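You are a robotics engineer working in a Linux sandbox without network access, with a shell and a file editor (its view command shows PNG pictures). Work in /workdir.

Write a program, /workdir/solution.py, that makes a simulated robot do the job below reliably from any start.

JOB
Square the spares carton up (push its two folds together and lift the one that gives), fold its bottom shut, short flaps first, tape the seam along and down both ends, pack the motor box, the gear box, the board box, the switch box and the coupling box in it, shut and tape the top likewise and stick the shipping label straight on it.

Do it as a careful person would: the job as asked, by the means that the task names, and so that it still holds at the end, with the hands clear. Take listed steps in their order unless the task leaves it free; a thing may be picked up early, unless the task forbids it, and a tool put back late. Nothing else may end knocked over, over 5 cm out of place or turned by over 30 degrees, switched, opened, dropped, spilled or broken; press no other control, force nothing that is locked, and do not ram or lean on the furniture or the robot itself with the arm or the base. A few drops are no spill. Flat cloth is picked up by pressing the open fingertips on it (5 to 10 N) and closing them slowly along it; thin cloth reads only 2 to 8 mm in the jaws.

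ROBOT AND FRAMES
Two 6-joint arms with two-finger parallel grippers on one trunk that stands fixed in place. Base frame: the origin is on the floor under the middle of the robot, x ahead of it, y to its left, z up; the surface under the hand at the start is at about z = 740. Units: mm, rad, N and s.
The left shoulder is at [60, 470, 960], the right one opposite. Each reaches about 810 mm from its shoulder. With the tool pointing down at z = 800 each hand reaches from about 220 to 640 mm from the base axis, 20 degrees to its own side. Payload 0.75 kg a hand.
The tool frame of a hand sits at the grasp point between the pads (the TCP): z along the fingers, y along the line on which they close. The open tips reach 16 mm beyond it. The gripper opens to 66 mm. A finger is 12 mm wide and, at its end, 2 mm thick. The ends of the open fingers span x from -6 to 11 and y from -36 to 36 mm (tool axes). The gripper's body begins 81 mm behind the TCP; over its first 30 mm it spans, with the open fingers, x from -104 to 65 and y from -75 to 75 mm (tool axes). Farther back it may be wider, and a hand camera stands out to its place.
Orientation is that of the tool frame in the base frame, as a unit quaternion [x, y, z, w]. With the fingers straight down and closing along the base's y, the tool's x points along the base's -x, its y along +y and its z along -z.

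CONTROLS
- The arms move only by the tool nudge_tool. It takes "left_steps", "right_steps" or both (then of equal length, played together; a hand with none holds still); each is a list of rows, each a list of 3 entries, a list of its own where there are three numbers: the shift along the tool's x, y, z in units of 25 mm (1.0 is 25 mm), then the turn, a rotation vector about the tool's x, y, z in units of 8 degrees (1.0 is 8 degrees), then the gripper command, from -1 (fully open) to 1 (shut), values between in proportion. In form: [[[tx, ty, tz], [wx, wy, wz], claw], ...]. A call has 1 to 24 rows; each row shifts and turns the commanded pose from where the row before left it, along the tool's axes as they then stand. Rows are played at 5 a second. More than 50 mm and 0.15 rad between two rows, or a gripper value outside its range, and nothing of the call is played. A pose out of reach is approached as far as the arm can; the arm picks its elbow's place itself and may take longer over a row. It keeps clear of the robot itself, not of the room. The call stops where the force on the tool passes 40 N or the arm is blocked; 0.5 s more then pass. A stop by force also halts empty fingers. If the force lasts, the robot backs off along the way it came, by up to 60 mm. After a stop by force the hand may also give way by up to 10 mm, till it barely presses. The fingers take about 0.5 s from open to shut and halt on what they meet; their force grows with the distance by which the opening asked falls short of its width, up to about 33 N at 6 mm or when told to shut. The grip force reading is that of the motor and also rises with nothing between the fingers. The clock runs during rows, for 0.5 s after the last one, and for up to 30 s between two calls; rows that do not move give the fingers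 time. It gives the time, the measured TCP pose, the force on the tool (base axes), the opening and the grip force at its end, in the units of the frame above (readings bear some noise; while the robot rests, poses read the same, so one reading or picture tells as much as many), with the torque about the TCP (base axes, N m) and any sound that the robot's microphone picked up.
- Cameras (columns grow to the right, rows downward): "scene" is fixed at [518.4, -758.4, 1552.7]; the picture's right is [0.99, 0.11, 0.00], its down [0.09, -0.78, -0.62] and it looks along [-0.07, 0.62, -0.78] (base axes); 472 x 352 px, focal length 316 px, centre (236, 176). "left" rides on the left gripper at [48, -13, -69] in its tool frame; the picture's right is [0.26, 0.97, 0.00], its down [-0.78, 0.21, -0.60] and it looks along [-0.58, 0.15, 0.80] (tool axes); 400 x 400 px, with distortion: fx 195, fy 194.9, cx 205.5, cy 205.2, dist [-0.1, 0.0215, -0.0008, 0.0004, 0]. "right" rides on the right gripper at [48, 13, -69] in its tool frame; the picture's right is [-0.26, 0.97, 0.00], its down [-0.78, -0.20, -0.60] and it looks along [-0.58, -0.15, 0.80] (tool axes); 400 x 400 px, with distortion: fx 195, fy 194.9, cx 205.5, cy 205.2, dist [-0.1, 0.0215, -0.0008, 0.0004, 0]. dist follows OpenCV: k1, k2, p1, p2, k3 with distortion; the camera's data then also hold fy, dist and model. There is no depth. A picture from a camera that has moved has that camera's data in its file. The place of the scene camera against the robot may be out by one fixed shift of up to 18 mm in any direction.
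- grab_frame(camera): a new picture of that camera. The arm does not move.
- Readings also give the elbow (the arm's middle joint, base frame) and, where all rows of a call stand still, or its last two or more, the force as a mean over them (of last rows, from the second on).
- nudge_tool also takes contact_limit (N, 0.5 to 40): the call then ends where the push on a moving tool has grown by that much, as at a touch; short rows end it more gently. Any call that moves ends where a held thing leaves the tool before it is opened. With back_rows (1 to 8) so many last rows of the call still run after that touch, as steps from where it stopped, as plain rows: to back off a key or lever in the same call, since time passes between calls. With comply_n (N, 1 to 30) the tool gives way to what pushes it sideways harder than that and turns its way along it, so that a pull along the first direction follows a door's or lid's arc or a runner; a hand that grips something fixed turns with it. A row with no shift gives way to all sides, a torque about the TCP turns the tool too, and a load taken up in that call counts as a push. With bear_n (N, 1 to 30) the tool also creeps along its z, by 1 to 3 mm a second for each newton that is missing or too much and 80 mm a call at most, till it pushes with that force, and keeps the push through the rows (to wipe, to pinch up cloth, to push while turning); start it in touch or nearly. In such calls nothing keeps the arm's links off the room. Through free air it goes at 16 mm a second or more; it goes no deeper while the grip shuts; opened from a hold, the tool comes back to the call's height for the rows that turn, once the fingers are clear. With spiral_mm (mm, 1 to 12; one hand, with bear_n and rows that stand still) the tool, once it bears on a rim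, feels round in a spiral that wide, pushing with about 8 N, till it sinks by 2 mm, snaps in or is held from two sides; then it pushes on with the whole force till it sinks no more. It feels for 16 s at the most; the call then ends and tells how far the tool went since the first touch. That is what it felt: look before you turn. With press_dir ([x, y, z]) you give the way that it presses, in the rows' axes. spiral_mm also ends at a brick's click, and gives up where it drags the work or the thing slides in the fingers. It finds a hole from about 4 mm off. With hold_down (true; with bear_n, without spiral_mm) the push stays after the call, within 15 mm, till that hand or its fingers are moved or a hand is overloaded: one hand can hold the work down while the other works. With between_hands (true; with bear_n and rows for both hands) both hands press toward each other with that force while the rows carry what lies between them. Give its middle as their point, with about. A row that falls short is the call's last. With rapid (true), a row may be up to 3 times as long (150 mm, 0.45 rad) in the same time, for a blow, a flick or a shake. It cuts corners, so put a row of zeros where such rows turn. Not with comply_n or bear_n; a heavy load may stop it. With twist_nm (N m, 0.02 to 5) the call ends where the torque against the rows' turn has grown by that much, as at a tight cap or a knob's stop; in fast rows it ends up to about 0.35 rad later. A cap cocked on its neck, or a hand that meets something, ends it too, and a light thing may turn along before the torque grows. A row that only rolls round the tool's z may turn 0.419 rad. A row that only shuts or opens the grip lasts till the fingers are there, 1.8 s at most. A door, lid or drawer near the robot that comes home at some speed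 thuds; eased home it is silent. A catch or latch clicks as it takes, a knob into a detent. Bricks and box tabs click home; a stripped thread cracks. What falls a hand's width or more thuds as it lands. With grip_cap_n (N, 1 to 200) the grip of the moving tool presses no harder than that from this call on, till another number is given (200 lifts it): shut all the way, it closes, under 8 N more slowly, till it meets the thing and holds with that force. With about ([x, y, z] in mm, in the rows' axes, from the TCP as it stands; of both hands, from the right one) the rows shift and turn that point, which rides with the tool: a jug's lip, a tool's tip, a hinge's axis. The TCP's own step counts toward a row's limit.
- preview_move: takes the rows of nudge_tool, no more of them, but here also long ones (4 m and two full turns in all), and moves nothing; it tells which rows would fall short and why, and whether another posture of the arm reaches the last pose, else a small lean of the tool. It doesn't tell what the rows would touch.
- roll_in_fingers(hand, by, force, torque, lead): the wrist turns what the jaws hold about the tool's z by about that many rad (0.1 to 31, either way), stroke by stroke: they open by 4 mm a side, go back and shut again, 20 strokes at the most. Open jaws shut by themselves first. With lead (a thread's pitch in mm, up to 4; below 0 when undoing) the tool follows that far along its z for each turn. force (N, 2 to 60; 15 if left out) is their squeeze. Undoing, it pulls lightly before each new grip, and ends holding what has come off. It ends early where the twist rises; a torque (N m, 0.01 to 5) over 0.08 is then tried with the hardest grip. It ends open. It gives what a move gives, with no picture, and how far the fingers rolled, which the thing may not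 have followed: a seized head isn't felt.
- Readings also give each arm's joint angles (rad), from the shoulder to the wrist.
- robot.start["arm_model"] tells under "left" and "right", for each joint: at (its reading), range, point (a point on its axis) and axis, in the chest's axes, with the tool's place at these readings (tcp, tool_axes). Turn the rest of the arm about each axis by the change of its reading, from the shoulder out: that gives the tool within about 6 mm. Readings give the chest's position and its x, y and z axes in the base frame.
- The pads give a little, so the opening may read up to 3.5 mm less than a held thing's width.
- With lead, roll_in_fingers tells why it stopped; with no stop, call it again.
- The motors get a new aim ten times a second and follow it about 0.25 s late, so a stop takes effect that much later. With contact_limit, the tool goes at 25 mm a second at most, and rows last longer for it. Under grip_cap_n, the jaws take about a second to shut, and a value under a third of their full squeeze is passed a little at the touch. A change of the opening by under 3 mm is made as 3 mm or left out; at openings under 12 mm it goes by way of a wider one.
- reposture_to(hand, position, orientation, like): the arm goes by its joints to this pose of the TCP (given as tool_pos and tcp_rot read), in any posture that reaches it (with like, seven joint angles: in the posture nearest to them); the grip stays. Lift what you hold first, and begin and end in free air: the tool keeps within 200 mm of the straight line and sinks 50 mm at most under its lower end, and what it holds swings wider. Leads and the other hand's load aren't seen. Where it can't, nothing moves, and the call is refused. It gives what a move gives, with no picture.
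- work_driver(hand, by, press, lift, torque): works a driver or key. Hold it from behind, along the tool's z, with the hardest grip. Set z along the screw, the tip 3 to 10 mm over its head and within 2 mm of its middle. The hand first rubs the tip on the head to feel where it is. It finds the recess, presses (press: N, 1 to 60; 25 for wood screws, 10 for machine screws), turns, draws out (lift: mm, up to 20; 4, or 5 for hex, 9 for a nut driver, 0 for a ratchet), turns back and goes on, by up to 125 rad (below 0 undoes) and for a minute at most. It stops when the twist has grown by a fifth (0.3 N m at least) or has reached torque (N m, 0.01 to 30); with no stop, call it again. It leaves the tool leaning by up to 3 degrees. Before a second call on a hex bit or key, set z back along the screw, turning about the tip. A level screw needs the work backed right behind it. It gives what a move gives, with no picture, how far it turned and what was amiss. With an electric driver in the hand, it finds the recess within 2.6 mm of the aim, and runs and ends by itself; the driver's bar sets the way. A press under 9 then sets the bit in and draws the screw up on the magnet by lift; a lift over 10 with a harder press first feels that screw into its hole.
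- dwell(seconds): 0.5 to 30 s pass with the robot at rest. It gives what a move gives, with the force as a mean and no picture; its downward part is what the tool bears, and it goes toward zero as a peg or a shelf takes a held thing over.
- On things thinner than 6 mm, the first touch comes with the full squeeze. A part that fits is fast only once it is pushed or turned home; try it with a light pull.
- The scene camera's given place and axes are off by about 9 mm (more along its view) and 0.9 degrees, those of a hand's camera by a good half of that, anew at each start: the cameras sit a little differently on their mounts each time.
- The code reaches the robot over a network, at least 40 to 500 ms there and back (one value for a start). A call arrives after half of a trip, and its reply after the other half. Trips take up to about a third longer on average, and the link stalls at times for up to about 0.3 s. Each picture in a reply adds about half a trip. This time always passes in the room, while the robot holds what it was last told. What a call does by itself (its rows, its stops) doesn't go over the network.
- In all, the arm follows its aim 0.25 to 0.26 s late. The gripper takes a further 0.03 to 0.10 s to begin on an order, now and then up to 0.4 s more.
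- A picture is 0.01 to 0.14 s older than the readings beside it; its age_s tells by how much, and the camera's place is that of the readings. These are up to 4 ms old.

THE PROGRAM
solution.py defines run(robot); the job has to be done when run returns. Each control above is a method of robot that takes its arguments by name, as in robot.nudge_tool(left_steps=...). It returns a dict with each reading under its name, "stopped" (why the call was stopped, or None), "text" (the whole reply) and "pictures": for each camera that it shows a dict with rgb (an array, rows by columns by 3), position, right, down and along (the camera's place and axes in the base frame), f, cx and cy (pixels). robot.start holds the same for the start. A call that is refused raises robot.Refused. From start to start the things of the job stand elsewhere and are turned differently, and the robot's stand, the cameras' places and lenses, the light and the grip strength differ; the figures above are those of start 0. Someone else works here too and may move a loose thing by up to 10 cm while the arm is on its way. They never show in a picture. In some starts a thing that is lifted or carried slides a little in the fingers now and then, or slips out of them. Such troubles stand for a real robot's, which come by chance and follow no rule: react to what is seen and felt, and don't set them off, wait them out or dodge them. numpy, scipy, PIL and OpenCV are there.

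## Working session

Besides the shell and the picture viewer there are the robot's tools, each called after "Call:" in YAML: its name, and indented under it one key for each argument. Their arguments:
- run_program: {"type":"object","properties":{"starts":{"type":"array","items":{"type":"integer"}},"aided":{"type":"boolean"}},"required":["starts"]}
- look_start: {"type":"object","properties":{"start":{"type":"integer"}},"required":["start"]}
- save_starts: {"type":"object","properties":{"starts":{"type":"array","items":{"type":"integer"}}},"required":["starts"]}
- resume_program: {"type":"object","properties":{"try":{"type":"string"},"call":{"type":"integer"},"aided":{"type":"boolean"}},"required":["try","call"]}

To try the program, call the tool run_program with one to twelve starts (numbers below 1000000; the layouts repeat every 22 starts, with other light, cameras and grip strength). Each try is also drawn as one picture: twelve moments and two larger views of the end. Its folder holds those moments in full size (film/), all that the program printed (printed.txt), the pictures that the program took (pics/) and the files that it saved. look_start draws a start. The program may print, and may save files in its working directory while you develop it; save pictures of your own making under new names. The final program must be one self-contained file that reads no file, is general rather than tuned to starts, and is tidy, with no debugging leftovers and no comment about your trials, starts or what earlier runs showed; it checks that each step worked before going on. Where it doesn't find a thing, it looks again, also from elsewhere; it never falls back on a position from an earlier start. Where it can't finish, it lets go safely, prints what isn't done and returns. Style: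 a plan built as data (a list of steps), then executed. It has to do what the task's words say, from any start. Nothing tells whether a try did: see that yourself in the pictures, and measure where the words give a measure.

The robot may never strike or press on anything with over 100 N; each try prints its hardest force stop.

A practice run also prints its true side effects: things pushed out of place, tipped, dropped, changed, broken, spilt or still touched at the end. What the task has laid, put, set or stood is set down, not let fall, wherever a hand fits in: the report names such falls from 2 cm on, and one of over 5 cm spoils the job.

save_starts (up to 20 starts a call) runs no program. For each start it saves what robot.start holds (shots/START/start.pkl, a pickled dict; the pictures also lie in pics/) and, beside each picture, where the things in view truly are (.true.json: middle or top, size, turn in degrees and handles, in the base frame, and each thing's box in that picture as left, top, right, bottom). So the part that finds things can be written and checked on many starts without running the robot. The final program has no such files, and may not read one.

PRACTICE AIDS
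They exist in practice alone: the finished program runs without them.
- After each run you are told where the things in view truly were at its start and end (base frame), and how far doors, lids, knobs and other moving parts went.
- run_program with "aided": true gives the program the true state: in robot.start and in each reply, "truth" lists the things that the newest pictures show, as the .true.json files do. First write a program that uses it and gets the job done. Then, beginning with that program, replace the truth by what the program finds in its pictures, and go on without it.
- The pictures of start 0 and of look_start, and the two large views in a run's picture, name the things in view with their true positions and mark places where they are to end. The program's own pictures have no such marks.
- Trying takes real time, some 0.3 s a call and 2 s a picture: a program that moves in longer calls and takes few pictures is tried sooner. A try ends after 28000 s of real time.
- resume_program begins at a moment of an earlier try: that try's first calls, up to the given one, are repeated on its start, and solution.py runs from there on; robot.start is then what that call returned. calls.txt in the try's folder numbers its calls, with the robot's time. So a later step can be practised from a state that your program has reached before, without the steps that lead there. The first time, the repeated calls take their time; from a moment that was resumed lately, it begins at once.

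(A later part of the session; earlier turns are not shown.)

```bash
cd /workdir; grep -h TRIAL runs/104_start*/log.txt | sort -k2,2 | cut -c1-100
```

```text
TRIAL A 12 [2.0, 2.0, 2.0] [-11. -14.  14.] [ 3. 27.  6.] 0.0
TRIAL A 13 [2.0, 2.0, 2.0, 2.0, 2.0] [4. 2. 2.] [-0.  2. -1.] 0.0
TRIAL A 15 [2.0, 2.0, 2.0, 2.0, 8.9] [2. 3. 1.] [-3.  0.  1.] 0.0
TRIAL A 17 [2.0, 2.0, 2.0, 2.0, 2.0] [5. 2. 1.] [-5. -2.  1.] 0.0
TRIAL A 18 [2.0, 2.0, 2.0, 2.0, 2.0] [6. 3. 2.] [-4.  3.  2.] 0.0
TRIAL A 20 [2.0, 2.0, 2.0, 2.0, 8.7] [1. 3. 1.] [ 1. -1.  0.] 0.0
TRIAL A 21 [2.0, 2.0, 2.0, 2.0, 2.0] [ 6.  6. -4.] [-2.  2. -2.] 0.0
TRIAL B 12 [2.0, 2.0, 2.0] [-10. -14.  16.] [ 3. 26.  5.] 0.0
TRIAL B 13 [2.0, 2.0, 2.1, 8.1] [6. 3. 3.] [-0.  2. -2.] 0.0
TRIAL B 15 [2.0, 7.9] [3. 2. 2.] [-2. -2.  0.] 0.0
TRIAL B 17 [2.0, 2.0, 8.0] [3. 1. 3.] [-5. -3.  1.] 0.0
TRIAL B 18 [2.0, 2.0, 7.8] [7. 3. 2.] [-6.  2.  1.] 0.0
TRIAL B 20 [2.0, 2.0, 8.6] [3. 5. 3.] [2. 1. 1.] 0.0
TRIAL B 21 [2.0, 2.0, 7.9] [ 1.  3. -2.] [-1. -2. -1.] 0.0
TRIAL C 12 [2.0, 2.0] [ -7. -11.  13.] [ 2. 22.  8.] 25.9
TRIAL C 13 [2.0, 2.0, 7.5] [-1. -1.  1.] [-2.  2. -0.] 24.5
TRIAL C 15 [2.0, 7.3] [2. 2. 1.] [-4.  2. -0.] 24.4
TRIAL C 17 [2.0, 6.7] [5. 3. 1.] [-5.  3.  1.] 23.7
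TRIAL C 18 [2.0, 2.0, 8.2] [3. 1. 2.] [-6.  5.  1.] 24.4
TRIAL C 20 [2.0, 2.0, 8.4] [0. 2. 1.] [-4.  3.  1.] 24.0
TRIAL C 21 [2.0, 2.0, 7.4] [ 2.  2. -4.] [-3.  3. -2.] 24.4
TRIAL D 12 [2.0, 2.0] [ -8. -11.  13.] [ 0. 23.  8.] 25.9
TRIAL D 13 [2.0, 2.0, 6.0] [7. 3. 3.] [-3.  7.  0.] 24.7
TRIAL D 15 [5.3] [2. 3. 2.] [-4.  3. -2.] 24.8
TRIAL D 17 [2.8, 5.1] [4. 2. 3.] [-5.  2.  1.] 24.0
TRIAL D 18 [2.0, 3.5, 7.8] [5. 3. 2.] [-8.  4.  0.] 24.3
TRIAL D 20 [2.0, 3.3, 8.1] [2. 4. 3.] [-5.  4.  0.] 23.8
TRIAL D 21 failed the left arm cannot follow its way
TRIAL E 12 [6.6] [ 1. -0.  3.] [-5.  2. -3.] 25.0
TRIAL E 13 [2.0, 2.0, 2.0, 8.1] [9. 2. 4.] [-4.  6.  1.] 24.1
TRIAL E 15 [6.8] [2. 3. 3.] [-4.  2. -2.] 24.7
TRIAL E 17 [3.6, 8.5] [4. 1. 3.] [-5.  1.  2.] 23.7
TRIAL E 18 [2.0, 5.7] [6. 3. 3.] [-7.  3.  1.] 24.8
TRIAL E 20 [2.2, 6.1] [3. 3. 3.] [-4.  2. -0.] 24.2
TRIAL E 21 failed the left arm cannot follow its way
TRIAL F 12 failed stopped in row 6 (left hand): the force on the tool passed its limit at 40 N (the 
TRIAL F 13 [2.0, 2.0, 2.0, 2.0, 2.0] [ -8. -15.  12.] [-6. 14.  1.] 24.5
TRIAL F 15 [5.9] [2. 3. 1.] [-4.  2. -3.] 24.8
TRIAL F 17 [3.6, 8.7] [4. 2. 2.] [-5.  2.  2.] 24.0
TRIAL F 18 [2.0, 6.5] [6. 4. 2.] [-6.  6.  3.] 24.8
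TRIAL F 20 [2.0, 5.2] [5. 5. 3.] [-4.  2. -0.] 24.2
TRIAL F 21 [3.4, 7.8] [-1.  0. -2.] [-3.  0.  0.] 24.4
TRIAL G 12 [2.0, 2.0] [ -7. -10.  13.] [ 2. 23.  8.] 19.8
TRIAL G 13 [2.0, 3.4, 8.2] [6. 2. 2.] [-3.  7.  0.] 20.3
TRIAL G 15 [5.9] [3. 2. 2.] [-4.  2. -2.] 20.2
TRIAL G 17 [2.6, 9.1] [5. 2. 3.] [-4.  2.  3.] 19.8
TRIAL G 18 [2.0, 4.4, 9.6] [8. 2. 3.] [-7.  6.  4.] 20.4
TRIAL G 20 [2.1, 4.3, 9.2] [3. 4. 3.] [-5.  4.  1.] 20.0
TRIAL G 21 [3.4, 8.0] [-0.  2. -2.] [-5.  2. -1.] 20.8
TRIAL H 12 [2.0, 2.0] [ -8. -11.  14.] [ 1. 23.  8.] 31.4
TRIAL H 13 [2.0, 2.0, 2.0] [-3. -8.  3.] [-4. 25.  0.] 31.0
TRIAL H 15 [2.0] [-1. -0.  2.] [-10.  23.  -2.] 31.9
TRIAL H 17 [2.0, 8.0] [4. 1. 3.] [-5.  1.  2.] 28.5
TRIAL H 18 [2.0, 2.0] [5. 0. 2.] [-6. 25.  4.] 30.9
TRIAL H 20 [2.0, 2.0] [1. 1. 2.] [-6. 22.  1.] 31.0
TRIAL H 21 [2.0, 2.0] [-5. -4. -1.] [-2. 26. -2.] 30.8
```

View /workdir/runs/104_start17/film.png

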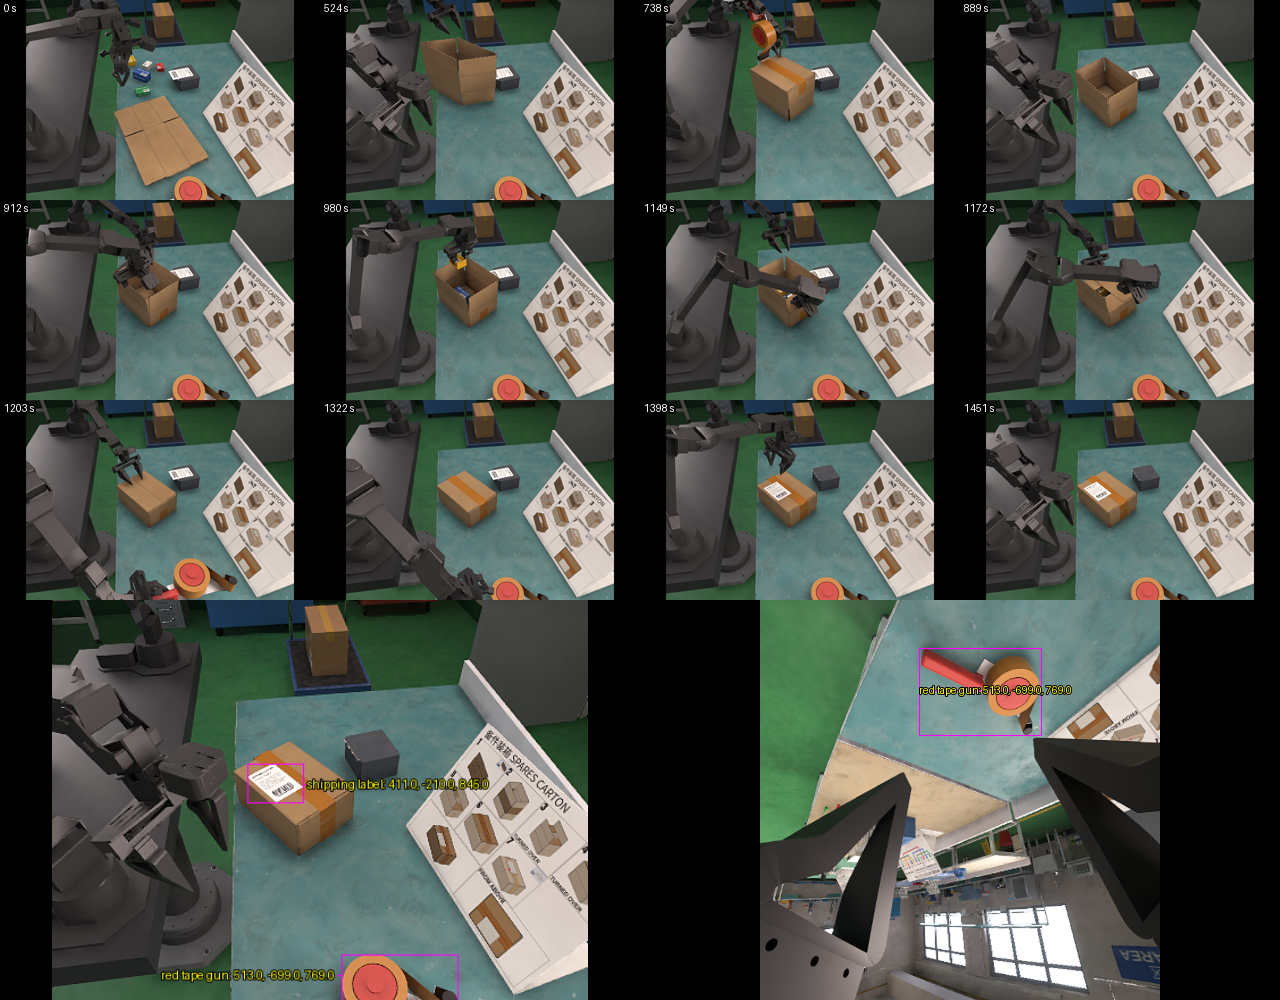

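```bash
cd /workdir; sed -n '/== square the carton/,$p' runs/104_start12/log.txt | cut -c1-230 | grep -v "^MARK\|cpu" | head -90
```

```text
== square the carton and stand it up () call 259 t448
  #260 see [ 411.6 -233.4   95.     2. ] -> [ 413.6 -232.    93.2  -12. ] front [ 413.6 -232.   742. ] | truth  [407, -234, 742] y-86.0 t0; backW 178; leftW 2; rightW 2
  #263 see [ 413.6 -232.    93.2    2. ] -> [ 412.  -231.6   93.7   -0.7] front [ 412.  -231.6  742. ] | truth  [407, -234, 742] y-86.0 t0; backW 178; leftW 2; rightW 2
#264 t468 slide_carton:1815 | r lag(1,1,0) r0 g0.0 F(0,0,0) est(0,0,0) rd7
  #265 see [ 399.9 -237.2   89.5    2. ] -> [ 402.9 -231.9   90.1    1.2] front [ 402.9 -231.9  742. ] | truth  [398, -234, 742] y-90.0 t0; backW 178; leftW 2; rightW 2
  #272 see [ 402.9 -231.9   90.1    2. ] -> [ 403.6 -232.5   89.9   -3.8] front [ 403.6 -232.5  742. ] | truth  [398, -234, 742] y-90.0 t0; backW 178; leftW 2; rightW 2
#273 t478 go:1834 | l lag(1,0,1) r0 g0.0 F(0,0,0) est(0,0,0) rd13 | r lag(0,1,0) r0 g25.9 F(0,0,0) est(0,0,1) rd4
    snap 274:  [398, -234, 742] y-90.0 t0; backW 178; leftW 2; rightW 2
#275 t484 go:1834 | l lag(4,1,3) r1 g0.0 F(0,-9,-3) est(1,-11,-4) rd12 | r lag(-4,5,2) r2 g23.4 F(0,18,0) est(3,16,-6) rd22
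    snap 276:  [397, -230, 742] y-91.0 t0; backW 168; leftW 12; rightW 12
#277 t487 go:1834 | l lag(4,1,2) r1 g0.0 F(0,-4,-3) est(1,-7,-4) rd7 | r lag(-2,0,3) r1 g25.0 F(0,8,0) est(3,8,-6) rd11
    snap 278:  [397, -231, 742] y-91.0 t0; backW 145; leftW 35; rightW 35
#279 t492 go:1834 | l lag(4,2,2) r1 g0.0 F(0,-1,-1) est(0,-3,-2) rd14 | r lag(1,2,4) r1 g25.9 F(0,1,0) est(0,1,-4) rd12
    snap 280:  [398, -232, 743] y-90.0 t1; backW 88; leftW 92; rightW 92
#281 t494 square_carton:1846 | l lag(0,0,0) r0 g0.0 F(0,0,0) est(-1,1,1) rd16
#282 t495 square_carton:1847 | l lag(1,-1,-1) r0 g0.0 F(0,0,0) est(-1,1,1) rd14
  #283 see [ 403.6 -232.5   89.9   90. ] -> [ 404.6 -231.    90.3   96.7] front [ 404.6 -231.   742. ] | truth  [399, -232, 742] y-90.0 t0; backW 89; leftW 91; rightW 91
#286 t504 pinch_flap:1854 stand_carton:1864 | l lag(-12,-5,1) r1 g65.9 F(0,0,0) est(3,-2,0) rd13
#287 t506 grip:1154 pinch_flap:1855 | l lag(-5,-4,-4) r1 g2.6 F(0,0,0) est(1,0,2) rd8
#288 t507 stand_carton:1865 | r lag(-1,0,0) r0 g25.9 F(0,0,0) est(-1,0,-1) rd5
#289 t508 stand_carton:1866 | r lag(1,-2,1) r0 g25.9 F(0,0,0) est(0,1,-1) rd5
#291 t516 stand_carton:1868 | l lag(2,0,-3) r1 g2.6 F(0,0,0) est(0,-1,2) rd20
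#292 t518 stand_carton:1868 | l lag(9,6,3) r1 g2.6 F(0,0,0) est(-1,-1,-1) rd5
#293 t519 stand_carton:1869 | l lag(10,4,13) r2 g2.6 F(0,0,-2) est(0,-3,-4) rd13
#294 t521 let_go:2089 | l lag(1,1,-2) r0 g65.9 F(0,0,0) est(-1,0,1) rd15
    snap 295:  [329, -199, 876] y-48.0 t90; backW 119; frontB -4; frontT 2; leftB 12; leftW 61; rightW 61
== spread the long flaps () call 295 t521
  #296 see [ 406.4 -162.6  124.8   58. ] -> [ 419.2 -176.1  131.6   61.1] front [ 334.8 -196.   877.5] | truth  [329, -199, 876] y-48.0 t90; backW 119; frontB -4; frontT 2; leftB 12; leftW 61; rightW 61
  #302 see [ 419.2 -176.1  131.6   61.1] -> [ 413.  -177.2  130.5   60.4] front [ 328.  -194.5  877.5] | truth  [329, -199, 876] y-48.0 t90; backW 119; frontB -4; frontT 2; leftB 12; leftW 61; rightW 61
#303 t530 pinch_flap:1854 flare_long_flaps:2049 | l lag(-1,0,0) r0 g65.9 F(0,0,0) est(1,-1,0) rd15
    snap 304:  [329, -199, 876] y-48.0 t90; backW 119; frontB -4; leftB 12; leftW 61; rightW 61
#305 t531 grip:1154 pinch_flap:1855 | l lag(2,1,3) r1 g3.2 F(0,0,0) est(0,-1,0) rd10
    snap 306:  [324, -196, 883] y-53.0 t93; backB 6; backW 116; frontB -3; leftB 11; leftW 64; rightW 64
#307 t533 pinch_flap:1854 flare_long_flaps:2049 | r lag(1,-2,1) r0 g65.9 F(0,0,0) est(0,1,-2) rd9
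    snap 308:  [325, -196, 883] y-53.0 t93; backB 6; backW 116; frontB -3; leftB 11; leftW 64; rightW 64
#309 t535 grip:1154 pinch_flap:1855 | r lag(1,-1,0) r1 g2.6 F(0,0,0) est(-1,0,-1) rd9
    snap 310:  [324, -198, 883] y-51.0 t92; backB 3; backT -2; backW 118; frontB -3; leftB 9; leftW 62; rightW 62
#311 t540 flare_long_flaps:2050 | l lag(-2,-2,1) r0 g2.6 F(0,0,0) est(1,0,0) rd5 | r lag(-2,-1,-2) r0 g2.6 F(0,0,0) est(-1,-1,0) rd9
    snap 312:  [312, -180, 881] y-56.0 t92; backB -7; backW 119; frontB -9; leftB 11; leftW 61; rightW 61
#313 t544 let_go:2089 | r lag(-1,0,0) r0 g65.9 F(0,0,0) est(0,0,-1) rd5
    snap 314:  [311, -165, 880] y-56.0 t91; backB -7; backW 124; frontB -7; leftB 11; leftW 56; rightW 56
#315 t546 let_go:2089 | l lag(-1,-2,1) r0 g65.9 F(0,0,0) est(0,1,0) rd14
    snap 316:  [309, -164, 876] y-56.0 t90; backB -7; backW 126; frontB -7; leftB 11; leftW 54; rightW 54
  #320 see [ 406.7 -166.2  124.8   60.4] -> [ 400.9 -162.7  124.3   54.4] front [ 314.3 -161.9  877.5] | truth  [309, -164, 876] y-56.0 t90; backB -7; backW 126; frontB -7; leftB 11; rightW 54
    snap 321:  [309, -164, 876] y-56.0 t90; backB -7; backW 126; frontB -7; leftB 11; rightW 54
== fold the bottom shut () call 321 t554
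  #322 see [ 400.9 -162.7  124.3   54.4] -> [ 400.7 -162.5  124.1   54.5] front [ 314.  -161.6  877.5] | truth  [309, -164, 876] y-56.0 t90; backB -7; backW 126; frontB -7; leftB 11; rightW 54
  #328 see [ 400.7 -162.5  124.1   54.5] -> [ 399.4 -163.1  125.1   53.6] front [ 312.8 -162.3  877.5] | truth  [309, -164, 876] y-56.0 t90; backB -7; backW 126; frontB -7; leftB 11; leftW 54; rightW 54
#329 t564 pinch_flap:1854 fold_right_flap:2070 | l lag(0,0,0) r0 g65.9 F(0,0,0) est(1,-2,1) rd15
#330 t565 grip:1154 pinch_flap:1855 | l lag(1,-1,0) r1 g2.6 F(0,0,0) est(1,-2,1) rd16
#331 t566 fold_right_flap:2071 | l lag(0,-1,0) r0 g2.6 F(0,0,-6) est(1,-1,-5) rd11
#332 t568 pinch_flap:1854 fold_right_flap:2072 | r lag(0,-1,0) r1 g65.9 F(0,0,0) est(2,1,0) rd9
#333 t570 grip:1154 pinch_flap:1855 | r lag(1,0,1) r0 g2.6 F(0,0,0) est(0,0,1) rd8
#334 t575 fold_right_flap:2073 | r lag(1,-2,0) r2 g8.3 F(0,0,0) est(-2,0,-1) rd12
#335 t578 fold_right_flap:2073 | r lag(-1,-1,1) r0 g2.6 F(0,0,-7) est(1,1,-8) rd10
#336 t582 fold_right_flap:2074 | r lag(-1,4,-2) r1 g2.6 F(0,0,-7) est(-1,-1,-6) rd14
#337 t588 fold_right_flap:2076 | r lag(-4,-3,-8) r2 g33.6 F(0,-1,-4) est(3,1,-1) rd4
#338 t589 fold_right_flap:2076 | r lag(-4,-1,-8) r2 g33.6 F(0,0,-3) est(2,1,0) rd6
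#339 t591 fold_right_flap:2080 | r lag(-1,2,0) r0 g33.6 F(0,0,0) est(1,0,0) rd6
#341 t596 pinch_flap:1854 fold_right_flap:2083 | r lag(1,-1,0) r0 g65.6 F(0,0,0) est(0,1,-1) rd4
#342 t598 grip:1154 pinch_flap:1855 | r lag(1,-1,0) r0 g2.6 F(0,0,0) est(0,1,-1) rd7
#343 t599 fold_right_flap:2084 | r lag(1,-1,0) r0 g2.6 F(0,0,-8) est(0,0,-9) rd18
    snap 344:  [339, -268, 876] y-52.0 t90; backB -11; backT 2; backW 92; frontB -8; frontT 2; leftB 11; leftW 88; rightB 107; rightW 88
== fold the bottom shut () call 344 t599
#345 t601 let_go:2089 | l lag(1,-1,2) r0 g43.8 F(0,0,0) est(0,-1,1) rd15
    snap 346:  [340, -267, 876] y-52.0 t89; backB -7; backW 94; frontB -7; leftB 12; leftW 86; rightB 72; rightW 86
  #347 see [ 414.8 -213.8  125.1   90. ] -> [ 417.6 -215.5  127.8   86.2] front [ 345.6 -264.3  877.5] | truth  [340, -267, 876] y-52.0 t89; backB -7; backW 94; frontB -7; leftB 12; leftW 86; rightB 72; rightW 86
#348 t604 fold_left_flap:2096 | l lag(-3,-3,0) r0 g65.9 F(0,0,0) est(1,-1,1) rd4
    snap 349:  [340, -266, 876] y-52.0 t89; backB -7; backW 94; frontB -8; leftB 12; leftW 86; rightB 72; rightW 86
#350 t609 fold_left_flap:2097 | l lag(8,4,10) r1 g65.9 F(0,0,-4) est(2,-5,-7) rd13
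    snap 351:  [340, -267, 876] y-52.0 t90; backB -8; backW 94; frontB -9; leftB 73; leftW 86; rightB 72; rightW 86
    snap 352:  [340, -267, 876] y-52.0 t90; backB -8; backW 94; frontB -9; leftB 73; leftW 86; rightB 72; rightW 86
== fold the bottom shut () call 352 t609
#353 t611 let_go:2089 | r lag(-1,1,-1) r0 g65.9 F(0,0,0) est(0,-1,0) rd5
#355 t617 fold_back_flap:2107 | r lag(2,0,7) r2 g39.0 F(0,0,-6) est(-2,1,-11) rd20
#356 t622 fold_back_flap:2108 | l lag(12,7,-1) r1 g47.7 F(-5,-4,-10) est(-7,-4,-9) rd16
#357 STOP ['fold_back_flap:2108'] stopped in row 17 (left hand): the force on the tool passed its limit at 40 N (t [ 8.1 -8.4  8.8]
PRINT trouble in "fold the bottom shut": stopped in row 17 (left hand): the force on the tool passed its limit at 40 N (the readings are from after the stop); the commanded pose is now the measured one
#358 t629 back_off:2678 | l lag(-4,-1,15) r2 g30.4 F(0,0,0) est(0,2,-6) rd17
#361 t636 back_off:2678 | r lag(-1,-13,10) r2 g37.1 F(0,0,0) est(-2,7,-7) rd11
    snap 363:  [346, -277, 876] y-51.0 t90; backB 11; backW 92; frontB -7; frontT 2; leftB 67; leftW 88; rightB 105; rightW 88
PRINT not done: fold the bottom shut; take the tape gun; tape the bottom; put the tape gun back; choose a site for packing; turn the carton over; spread the long flaps; pack the motor box; pack the gear box; pack the board box; pa
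```

```bash
cd /workdir; for s in 13 18 20 21 15 17; do echo "--- $s"; grep -m1 "site \[" runs/104_start$s/log.txt; awk '/== fold the bottom/{n++} n>=2&&n<=3' runs/104_start$s/log.txt | cut -c1-215 | grep -v "^MARK\|cpu\|PRINT\|back_off\|^==" | sed 's/| truth.*//; s/backW [0-9]*; //; s/frontT [-0-9]*; //; s/backT [-0-9]*; //; s/; rightW [0-9]*//' | awk '/snap/{if($0!=p && substr($0,14)!=substr(p,14))print; p=$0; next}{print}' | head -14; done
```

```text
--- 13
   cpu 11 site [ 432.6 -196.6  126.4]
#394 t723 let_go:2089 | l lag(0,-1,-2) r0 g44.5 F(0,0,0) est(0,0,1) rd13
    snap 395:  [361, -248, 876] y-50.0 t90; backB -8; frontB -8; leftW 86; rightB 74
  #396 see [ 436.7 -202.2  129.6   90. ] -> [ 434.1 -196.   129.9   86.1] front [ 363.8 -247.2  877.5] 
#397 t726 fold_left_flap:2096 | l lag(-3,0,-1) r0 g65.9 F(0,0,0) est(1,0,-1) rd4
#399 t732 fold_left_flap:2097 | l lag(9,4,11) r1 g65.7 F(0,0,-4) est(2,-6,-7) rd14
    snap 400:  [361, -248, 876] y-50.0 t90; backB -8; frontB -9; leftB 75; leftW 86; rightB 74
#402 t735 let_go:2089 | r lag(2,-3,-2) r0 g65.9 F(0,0,0) est(-1,1,0) rd6
#404 t742 fold_back_flap:2107 | r lag(4,-5,6) r2 g38.4 F(0,0,-6) est(-1,2,-10) rd20
#405 t747 fold_back_flap:2108 | l lag(12,5,1) r1 g48.3 F(-5,-4,-10) est(-7,-4,-9) rd14
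#406 STOP ['fold_back_flap:2108'] stopped in row 15 (left hand): the force on the tool passed its limit at 40 N (t [ 5.1 -7.7  3.7]
    snap 412:  [362, -259, 876] y-46.0 t90
--- 18
   cpu 7 site [ 439.2 -193.4  127.1]
#326 t513 let_go:2089 | l lag(1,0,0) r0 g44.1 F(0,0,0) est(0,-1,0) rd14
    snap 327: backB -7; frontB -8; leftW 86; rightB 71
  #328 see [ 443.9 -191.9  128.3   90. ] -> [ 439.3 -183.1  127.7   85.9] front [ 366.8 -231.2  877.5] 
#329 t515 fold_left_flap:2096 | l lag(0,-1,-1) r0 g66.0 F(0,0,0) est(0,0,1) rd4
    snap 330:  [369, -233, 876] y-51.0 t90; backB -7; frontB -8; leftW 86; rightB 71
#331 t520 fold_left_flap:2097 | l lag(11,5,17) r2 g65.5 F(0,0,-4) est(2,-6,-9) rd11
    snap 332:  [369, -233, 876] y-51.0 t90; backB -11; frontB -8; leftB 66; leftW 84; rightB 70
#334 t522 let_go:2089 | r lag(-3,-1,0) r0 g66.0 F(0,0,0) est(1,1,-2) rd5
#336 t528 fold_back_flap:2107 | r lag(0,1,9) r2 g38.2 F(0,0,-6) est(0,1,-12) rd19
#337 t533 fold_back_flap:2108 | l lag(13,7,0) r1 g48.1 F(-5,-4,-10) est(-9,-2,-9) rd16
#338 STOP ['fold_back_flap:2108'] stopped in row 23 (left hand): the held thing left the tool; the commanded pose  [0.6 0.1 0.7]
    snap 344:  [367, -237, 876] y-45.0 t90; backB 11; frontB -6; leftB 67; leftW 88; rightB 100
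--- 20
   cpu 8 site [ 450.  -188.9  128.1]
#355 t564 let_go:2089 | l lag(-1,2,2) r0 g44.5 F(0,0,0) est(1,-2,-2) rd13
    snap 356:  [367, -231, 876] y-52.0 t90; backB -8; frontB -8; leftW 86; rightB 71
  #357 see [ 449.9 -190.7  127.5   90. ] -> [ 445.9 -185.1  128.1   85.6] front [ 373.6 -233.6  877.5] 
#358 t566 fold_left_flap:2096 | l lag(-3,0,3) r0 g66.0 F(0,0,0) est(3,-3,-2) rd5
    snap 359:  [367, -230, 876] y-52.0 t90; backB -7; frontB -8; leftW 86; rightB 71
#360 t571 fold_left_flap:2097 | l lag(9,6,13) r2 g65.8 F(0,0,-4) est(1,-5,-9) rd15
    snap 361:  [367, -230, 876] y-52.0 t90; backB -8; frontB -8; leftB 72; leftW 85; rightB 71
#363 t573 let_go:2089 | r lag(-1,-1,-2) r0 g66.0 F(0,0,0) est(-1,0,-2) rd5
#365 t579 fold_back_flap:2107 | r lag(0,0,5) r1 g39.5 F(0,0,-6) est(-2,0,-10) rd21
#366 t584 fold_back_flap:2108 | l lag(11,10,-2) r1 g48.8 F(-5,-4,-10) est(-7,-3,-11) rd15
#367 STOP ['fold_back_flap:2108'] stopped in row 15 (left hand): the force on the tool passed its limit at 40 N (t [ 2.2 -3.3  8.9]
    snap 373:  [369, -250, 876] y-45.0 t90
--- 21
   cpu 9 site [ 444.9 -186.2  128.5]
#297 t503 let_go:2089 | l lag(0,-1,-1) r0 g44.4 F(0,0,0) est(0,0,1) rd15
    snap 298:  [372, -226, 876] y-51.0 t90; backB -8; frontB -7; leftW 86; rightB 75
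  #299 see [ 447.7 -185.5  128.2   90. ] -> [ 444.8 -179.3  128.2   86.2] front [ 373.1 -228.6  877.5] 
#300 t505 fold_left_flap:2096 | l lag(1,4,0) r0 g66.0 F(0,0,0) est(1,-2,-2) rd5
#302 t511 fold_left_flap:2097 | l lag(10,7,7) r1 g65.6 F(0,0,-4) est(1,-5,-7) rd15
    snap 303:  [373, -226, 876] y-51.0 t90; backB -7; frontB -7; leftB 75; leftW 86; rightB 75
#305 t513 let_go:2089 | r lag(1,1,0) r0 g65.6 F(0,0,0) est(0,0,0) rd5
#307 t519 fold_back_flap:2107 | r lag(3,3,6) r1 g38.4 F(0,0,-6) est(-1,-1,-10) rd18
#308 t524 fold_back_flap:2108 | l lag(11,8,-4) r1 g44.8 F(-5,-4,-10) est(-9,-1,-9) rd16
#309 STOP ['fold_back_flap:2108'] stopped in row 16 (left hand): the force on the tool passed its limit at 40 N (t [ 5.4 -5.4  4.4]
    snap 315:  [373, -238, 876] y-45.0 t90
--- 15
   cpu 10 site [ 440.7 -195.1  127.1]
#334 t594 let_go:2089 | l lag(0,0,-1) r0 g44.2 F(0,0,0) est(-1,1,0) rd15
    snap 335:  [378, -248, 876] y-53.0 t90; backB -6; frontB -8; leftW 86; rightB 72
  #336 see [ 440.7 -197.6  127.    90. ] -> [ 439.  -198.3  126.7   85.5] front [ 365.5 -244.8  877.5] 
#337 t597 fold_left_flap:2096 | l lag(-4,-2,-1) r0 g66.0 F(0,0,0) est(0,2,0) rd4
#339 t602 fold_left_flap:2097 | l lag(10,4,13) r2 g65.8 F(0,0,-4) est(0,-3,-7) rd17
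    snap 340:  [378, -248, 876] y-53.0 t90; backB -8; frontB -8; leftB 72; leftW 86; rightB 72
#342 t605 let_go:2089 | r lag(-1,0,-1) r1 g65.8 F(0,0,0) est(-1,0,-4) rd4
#344 t611 fold_back_flap:2107 | r lag(2,2,5) r2 g37.4 F(0,0,-6) est(-2,0,-12) rd20
#345 t616 fold_back_flap:2108 | l lag(11,6,-4) r1 g47.5 F(-5,-4,-10) est(-7,-3,-8) rd11
#346 t622 fold_back_flap:2108 | l lag(0,2,-3) r1 g12.3 F(0,0,-6) est(2,-3,-6) rd22
#347 t624 fold_back_flap:2108 | l lag(-2,1,-1) r1 g0.0 F(0,0,-13) est(2,-3,-13) rd15
#348 t626 fold_back_flap:2114 | r lag(-1,1,-2) r1 g59.8 F(0,0,0) est(-1,0,-1) rd6
  #349 see [ 442.8 -203.9  126.7   90. ] -> [ 436.9 -197.5  125.4   90.1] front [ 366.  -248.   877.5] 
    snap 350:  [379, -249, 877] y-52.0 t90; backB 90; frontB -7; leftB 90; leftW 88; rightB 90
--- 17
   cpu 7 site [ 446.7 -176.5  129.4]
#349 t599 let_go:2089 | l lag(0,-1,-2) r0 g44.5 F(0,0,0) est(-1,1,1) rd14
    snap 350:  [373, -224, 876] y-51.0 t90; backB -6; frontB -8; leftW 86; rightB 75
  #351 see [ 444.7 -176.7  128.7   90. ] -> [ 442.2 -176.6  128.5   87.1] front [ 371.6 -227.4  877.5] 
#352 t602 fold_left_flap:2096 | l lag(-2,-2,0) r0 g65.9 F(0,0,0) est(1,0,0) rd5
    snap 353:  [373, -223, 876] y-51.0 t90; backB -6; frontB -8; leftW 86; rightB 75
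#354 t607 fold_left_flap:2097 | l lag(9,4,10) r2 g65.9 F(0,0,-4) est(2,-5,-7) rd16
    snap 355:  [373, -223, 876] y-51.0 t90; backB -6; frontB -8; leftB 77; leftW 86; rightB 74
#357 t610 let_go:2089 | r lag(1,-1,2) r0 g65.6 F(0,0,0) est(0,0,-2) rd5
#359 t616 fold_back_flap:2107 | r lag(3,0,5) r1 g36.8 F(0,0,-6) est(-1,0,-9) rd18
#360 t621 fold_back_flap:2108 | l lag(6,3,-6) r1 g48.0 F(-5,-4,-10) est(-7,-2,-8) rd11
#361 t627 fold_back_flap:2108 | l lag(-2,1,-1) r1 g11.5 F(0,0,-6) est(3,-5,-7) rd21
#362 t628 fold_back_flap:2108 | l lag(-2,1,-1) r1 g0.0 F(0,0,-13) est(2,-4,-13) rd23
#363 t631 fold_back_flap:2114 | r lag(0,-1,0) r0 g59.5 F(0,0,0) est(-1,0,0) rd6
  #364 see [ 444.8 -180.   128.5   90. ] -> [ 439.5 -174.   130.7   90. ] front [ 373.5 -230.7  877.5] 
```

```bash
cd /workdir; cat tools/z.py; python tools/z.py 3 3 110 20 270 190 104_start13:398 104_start13:400 104_start13:412 104_start18:330 104_start18:332 104_start17:355; for s in 0 2 3 7; do echo "--- 102/$s"; awk '/== fold the bottom/{n++} n>=2&&n<=3' runs/102_start$s/log.txt | cut -c1-215 | grep -v "^MARK\|cpu\|PRINT\|back_off\|^==" | sed 's/| truth.*//; s/backW [0-9]*; //; s/frontT [-0-9]*; //; s/backT [-0-9]*; //; s/; rightW [0-9]*//' | head -9; done
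```

```text
import sys;sys.path.insert(0,'/workdir/dev')
from lib import *
# z.py cols scale x0 y0 x1 y1 run:call ...
cols,s,x0,y0,x1,y1=map(int,sys.argv[1:7]);ims=[];C={}
for a in sys.argv[7:]:
    r,n=a.split(':');R=C.setdefault(r,None) or readings(r);C[r]=R
    for c,p in R[int(n)]['pictures'].items():
        im=cv2.imdecode(p['rgb'],1)[y0:y1,x0:x1];im=cv2.resize(im,None,fx=s,fy=s,interpolation=cv2.INTER_CUBIC)
        cv2.putText(im,a,(4,16),0,.55,(255,255,0),1);ims.append(im)
save(ims,cols)
--- 102/0
#192 t443 let_go:2003 | l lag(-1,-3,0) r0 g43.7 F(0,0,0) est(0,1,1) rd15
#193 t445 fold_left_flap:2009 | l lag(-2,-1,1) r0 g65.5 F(0,0,0) est(3,-3,0) rd4
#194 t450 fold_left_flap:2010 | l lag(-2,-4,21) r2 g65.8 F(0,0,-4) est(5,-6,-10) rd16
    snap 195:  [393, -252, 876] y-44.0 t90; backB -2; rightB 72
#196 t453 let_go:2003 | r lag(3,2,0) r0 g66.1 F(0,0,0) est(-1,-1,1) rd13
#198 t458 fold_back_flap:2020 | r lag(4,1,-4) r0 g37.0 F(0,0,-6) est(1,0,-4) rd17
#199 t464 fold_back_flap:2021 | l lag(6,3,-5) r1 g45.1 F(-4,-4,-10) est(-6,-3,-8) rd19
#200 t470 fold_back_flap:2021 | l lag(-3,0,-2) r1 g11.8 F(0,0,-6) est(3,-4,-6) rd19
#201 t471 fold_back_flap:2021 | l lag(-5,0,-2) r1 g0.0 F(0,0,-13) est(4,-5,-13) rd25
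--- 102/2
#189 t363 let_go:2003 | l lag(3,0,0) r0 g43.5 F(0,0,0) est(0,-1,2) rd15
#190 t364 fold_left_flap:2009 | l lag(1,-1,0) r1 g65.9 F(0,0,0) est(1,-1,1) rd4
#191 t370 fold_left_flap:2010 | l lag(2,-3,19) r2 g65.9 F(0,0,-4) est(4,-6,-8) rd15
    snap 192:  [379, -234, 876] y-50.0 t90; backB -2; rightB 73
#193 t371 let_go:2003 | r lag(1,2,0) r0 g65.9 F(0,0,0) est(0,-1,0) rd10
#195 t376 fold_back_flap:2020 | r lag(2,-2,-2) r0 g37.0 F(0,0,-6) est(-1,1,-5) rd14
#196 t382 fold_back_flap:2021 | l lag(13,7,-3) r1 g44.9 F(-5,-4,-10) est(-7,-4,-8) rd15
#197 t387 fold_back_flap:2021 | l lag(0,1,-1) r1 g12.3 F(0,0,-6) est(3,-5,-6) rd18
#198 t389 fold_back_flap:2021 | l lag(0,0,-2) r1 g0.0 F(0,0,-13) est(4,-7,-11) rd24
--- 102/3
#223 t494 let_go:2003 | l lag(2,0,1) r0 g43.8 F(0,0,0) est(0,0,1) rd15
#224 t496 fold_left_flap:2009 | l lag(-1,1,1) r0 g66.1 F(0,0,0) est(2,-3,-1) rd5
#225 t501 fold_left_flap:2010 | l lag(1,-2,21) r2 g66.1 F(0,0,-4) est(5,-7,-10) rd16
    snap 226:  [379, -254, 876] y-51.0 t90; backB -4; leftB 56; rightB 71
#227 t503 let_go:2003 | r lag(-1,1,-2) r0 g65.8 F(0,0,0) est(-1,-1,0) rd9
#229 t509 fold_back_flap:2020 | r lag(-1,-2,-6) r0 g37.1 F(0,0,-6) est(-1,0,-3) rd14
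#230 t514 fold_back_flap:2021 | l lag(5,1,0) r1 g47.3 F(-5,-4,-10) est(-7,-2,-9) rd19
#231 t520 fold_back_flap:2021 | l lag(-3,-1,0) r1 g11.6 F(0,0,-6) est(4,-6,-6) rd19
#232 t522 fold_back_flap:2021 | l lag(-4,-1,-1) r1 g0.0 F(0,0,-13) est(4,-5,-13) rd27
--- 102/7
#274 t638 let_go:2003 | l lag(0,-1,0) r0 g44.6 F(0,0,0) est(-1,2,0) rd14
#275 t639 fold_left_flap:2009 | l lag(-1,1,-1) r0 g66.0 F(0,0,0) est(1,-2,0) rd5
#276 t645 fold_left_flap:2010 | l lag(-1,-3,20) r2 g66.0 F(0,0,-4) est(4,-4,-10) rd15
    snap 277:  [393, -240, 876] y-45.0 t90; backB -3; leftB 62; leftW 87; rightB 71
#278 t647 let_go:2003 | r lag(1,1,0) r0 g66.0 F(0,0,0) est(-1,-1,0) rd12
#280 t653 fold_back_flap:2020 | r lag(2,-1,-4) r0 g37.0 F(0,0,-6) est(1,0,-4) rd15
#281 t659 fold_back_flap:2021 | l lag(6,4,-7) r1 g44.9 F(-4,-4,-10) est(-7,-2,-8) rd15
#282 t665 fold_back_flap:2021 | l lag(-6,0,-3) r1 g11.9 F(0,0,-6) est(2,-2,-7) rd18
#283 t666 fold_back_flap:2021 | l lag(-5,-1,-3) r1 g0.0 F(0,0,-13) est(3,-4,-13) rd24
```

View /workdir/v/a.png

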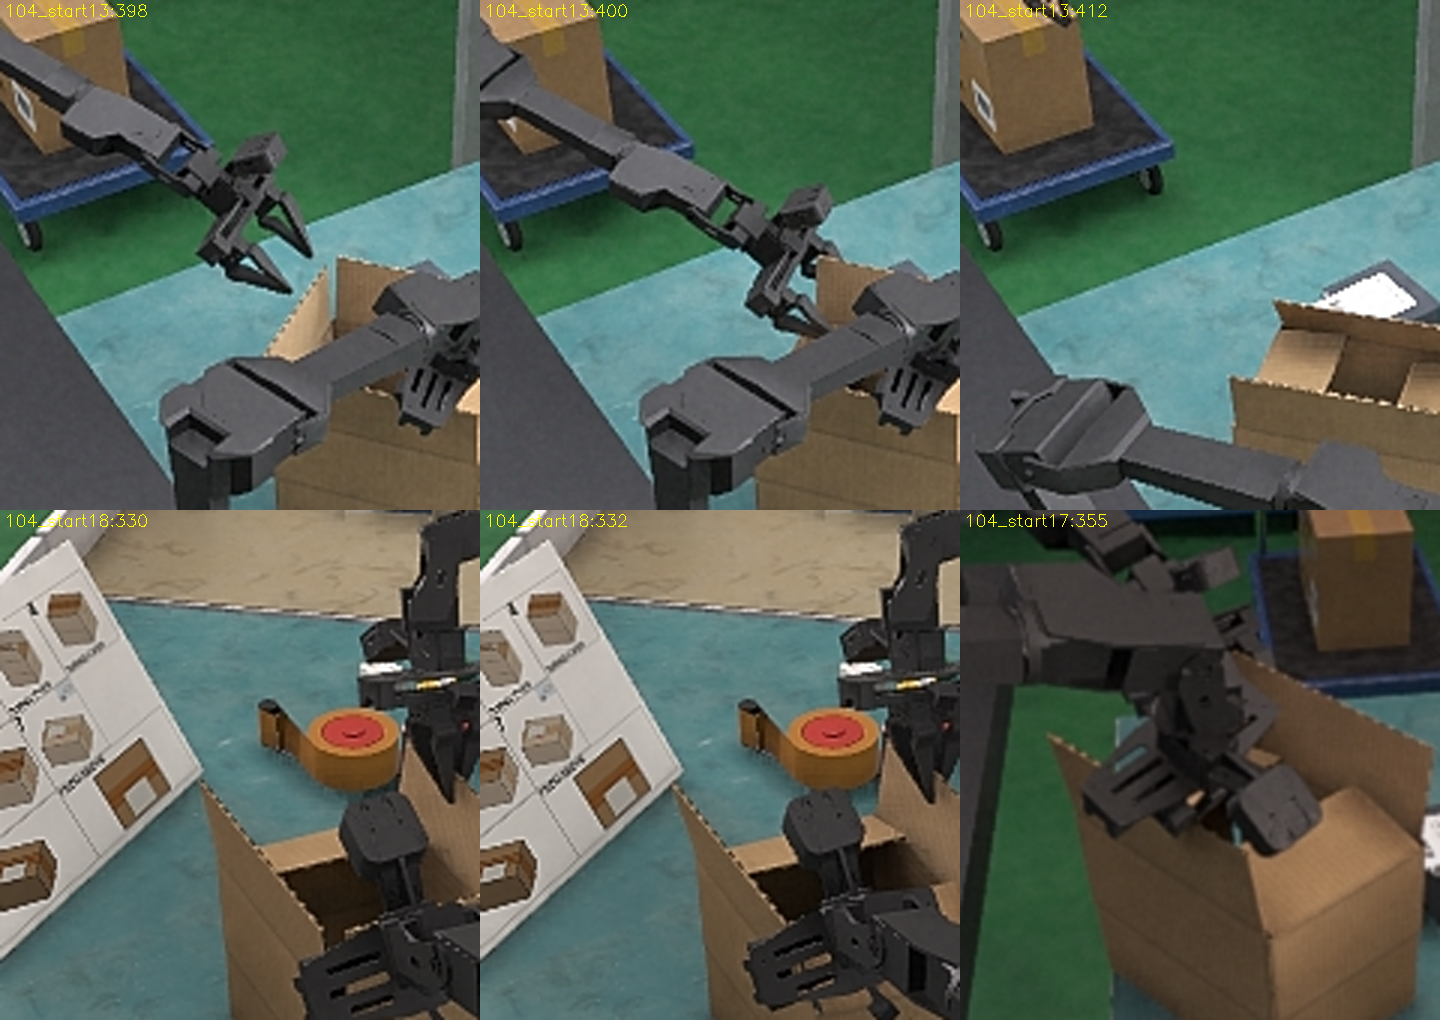

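```bash
cd /workdir; ls runs/102_start0 | head -20; grep -n -A8 "^def straddle" runs/102_start0/solution.py | head -40; sed -n '/^def back_flap_way/,/^def back_flap_hold/p' runs/102_start0/solution.py
```

```text
calls.txt
film
film.png
log.txt
moves.pkl
pics
printed.txt
readings.pkl
solution.py
state0032.pkl
state0044.pkl
state0057.pkl
state0082.pkl
state0096.pkl
state0115.pkl
state0142.pkl
state0170.pkl
state0190.pkl
state0194.pkl
state0203.pkl
1912:def straddle(carton, short, roll=0.0, gap=OPEN):
1913-    """The left hand astride the back flap's end, its inner fingertip on the left flap."""
1914-    axes = carton.pinch('back', roll, 0, 50 - roll / 10)[1]
1915-    inner = np.sign(axes[:, 1] @ carton.axes[:, 1])
1916-    radius = np.interp(short, (15, 75, 104), (73, 55, 36))
1917-    return carton.press('left', short, -34, radius, axes, gap, inner * gap / 2)
1918-
1919-
1920-def left_flap_way(carton):
def back_flap_way(carton):
    """The outer finger folds the back flap, while the inner one keeps the left flap under it.

    At the end it slides to and fro along the flap, so that friction cannot keep it off its place.
    """
    def harder(point, forward, down):
        return pushing(point, point[3] + carton.axes @ vec(0, forward, -down))

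    way = [harder(straddle(carton, 100, roll, gap), forward, down)
           for roll, gap, forward, down in ((0, 66, 0, 2), (25, 62, 2, 3), (45, 52, 6, 5),
                                            (49, 39, 8, 6))]
    return way + [harder(carton.stroke('back', angle, along, 45, tilt, gap, radius), forward, down)
                  for angle, along, tilt, gap, radius, forward, down in (
                      (64, 86, 44, 35, 41, 5, 5), (69, 86, 20, 54, 42, 4, 3),
                      (80, 84, 4, 62, 44, 2.5, 2), (90, 80, -6, 54, 48, 2.5, 1),
                      (90, 52, -10, 12, 56, 0.5, 1), (90, 88, -10, 12, 56, 0, 1),
                      (90, 66, -10, 12, 56, 0, 1))]


def back_flap_hold(carton):
```

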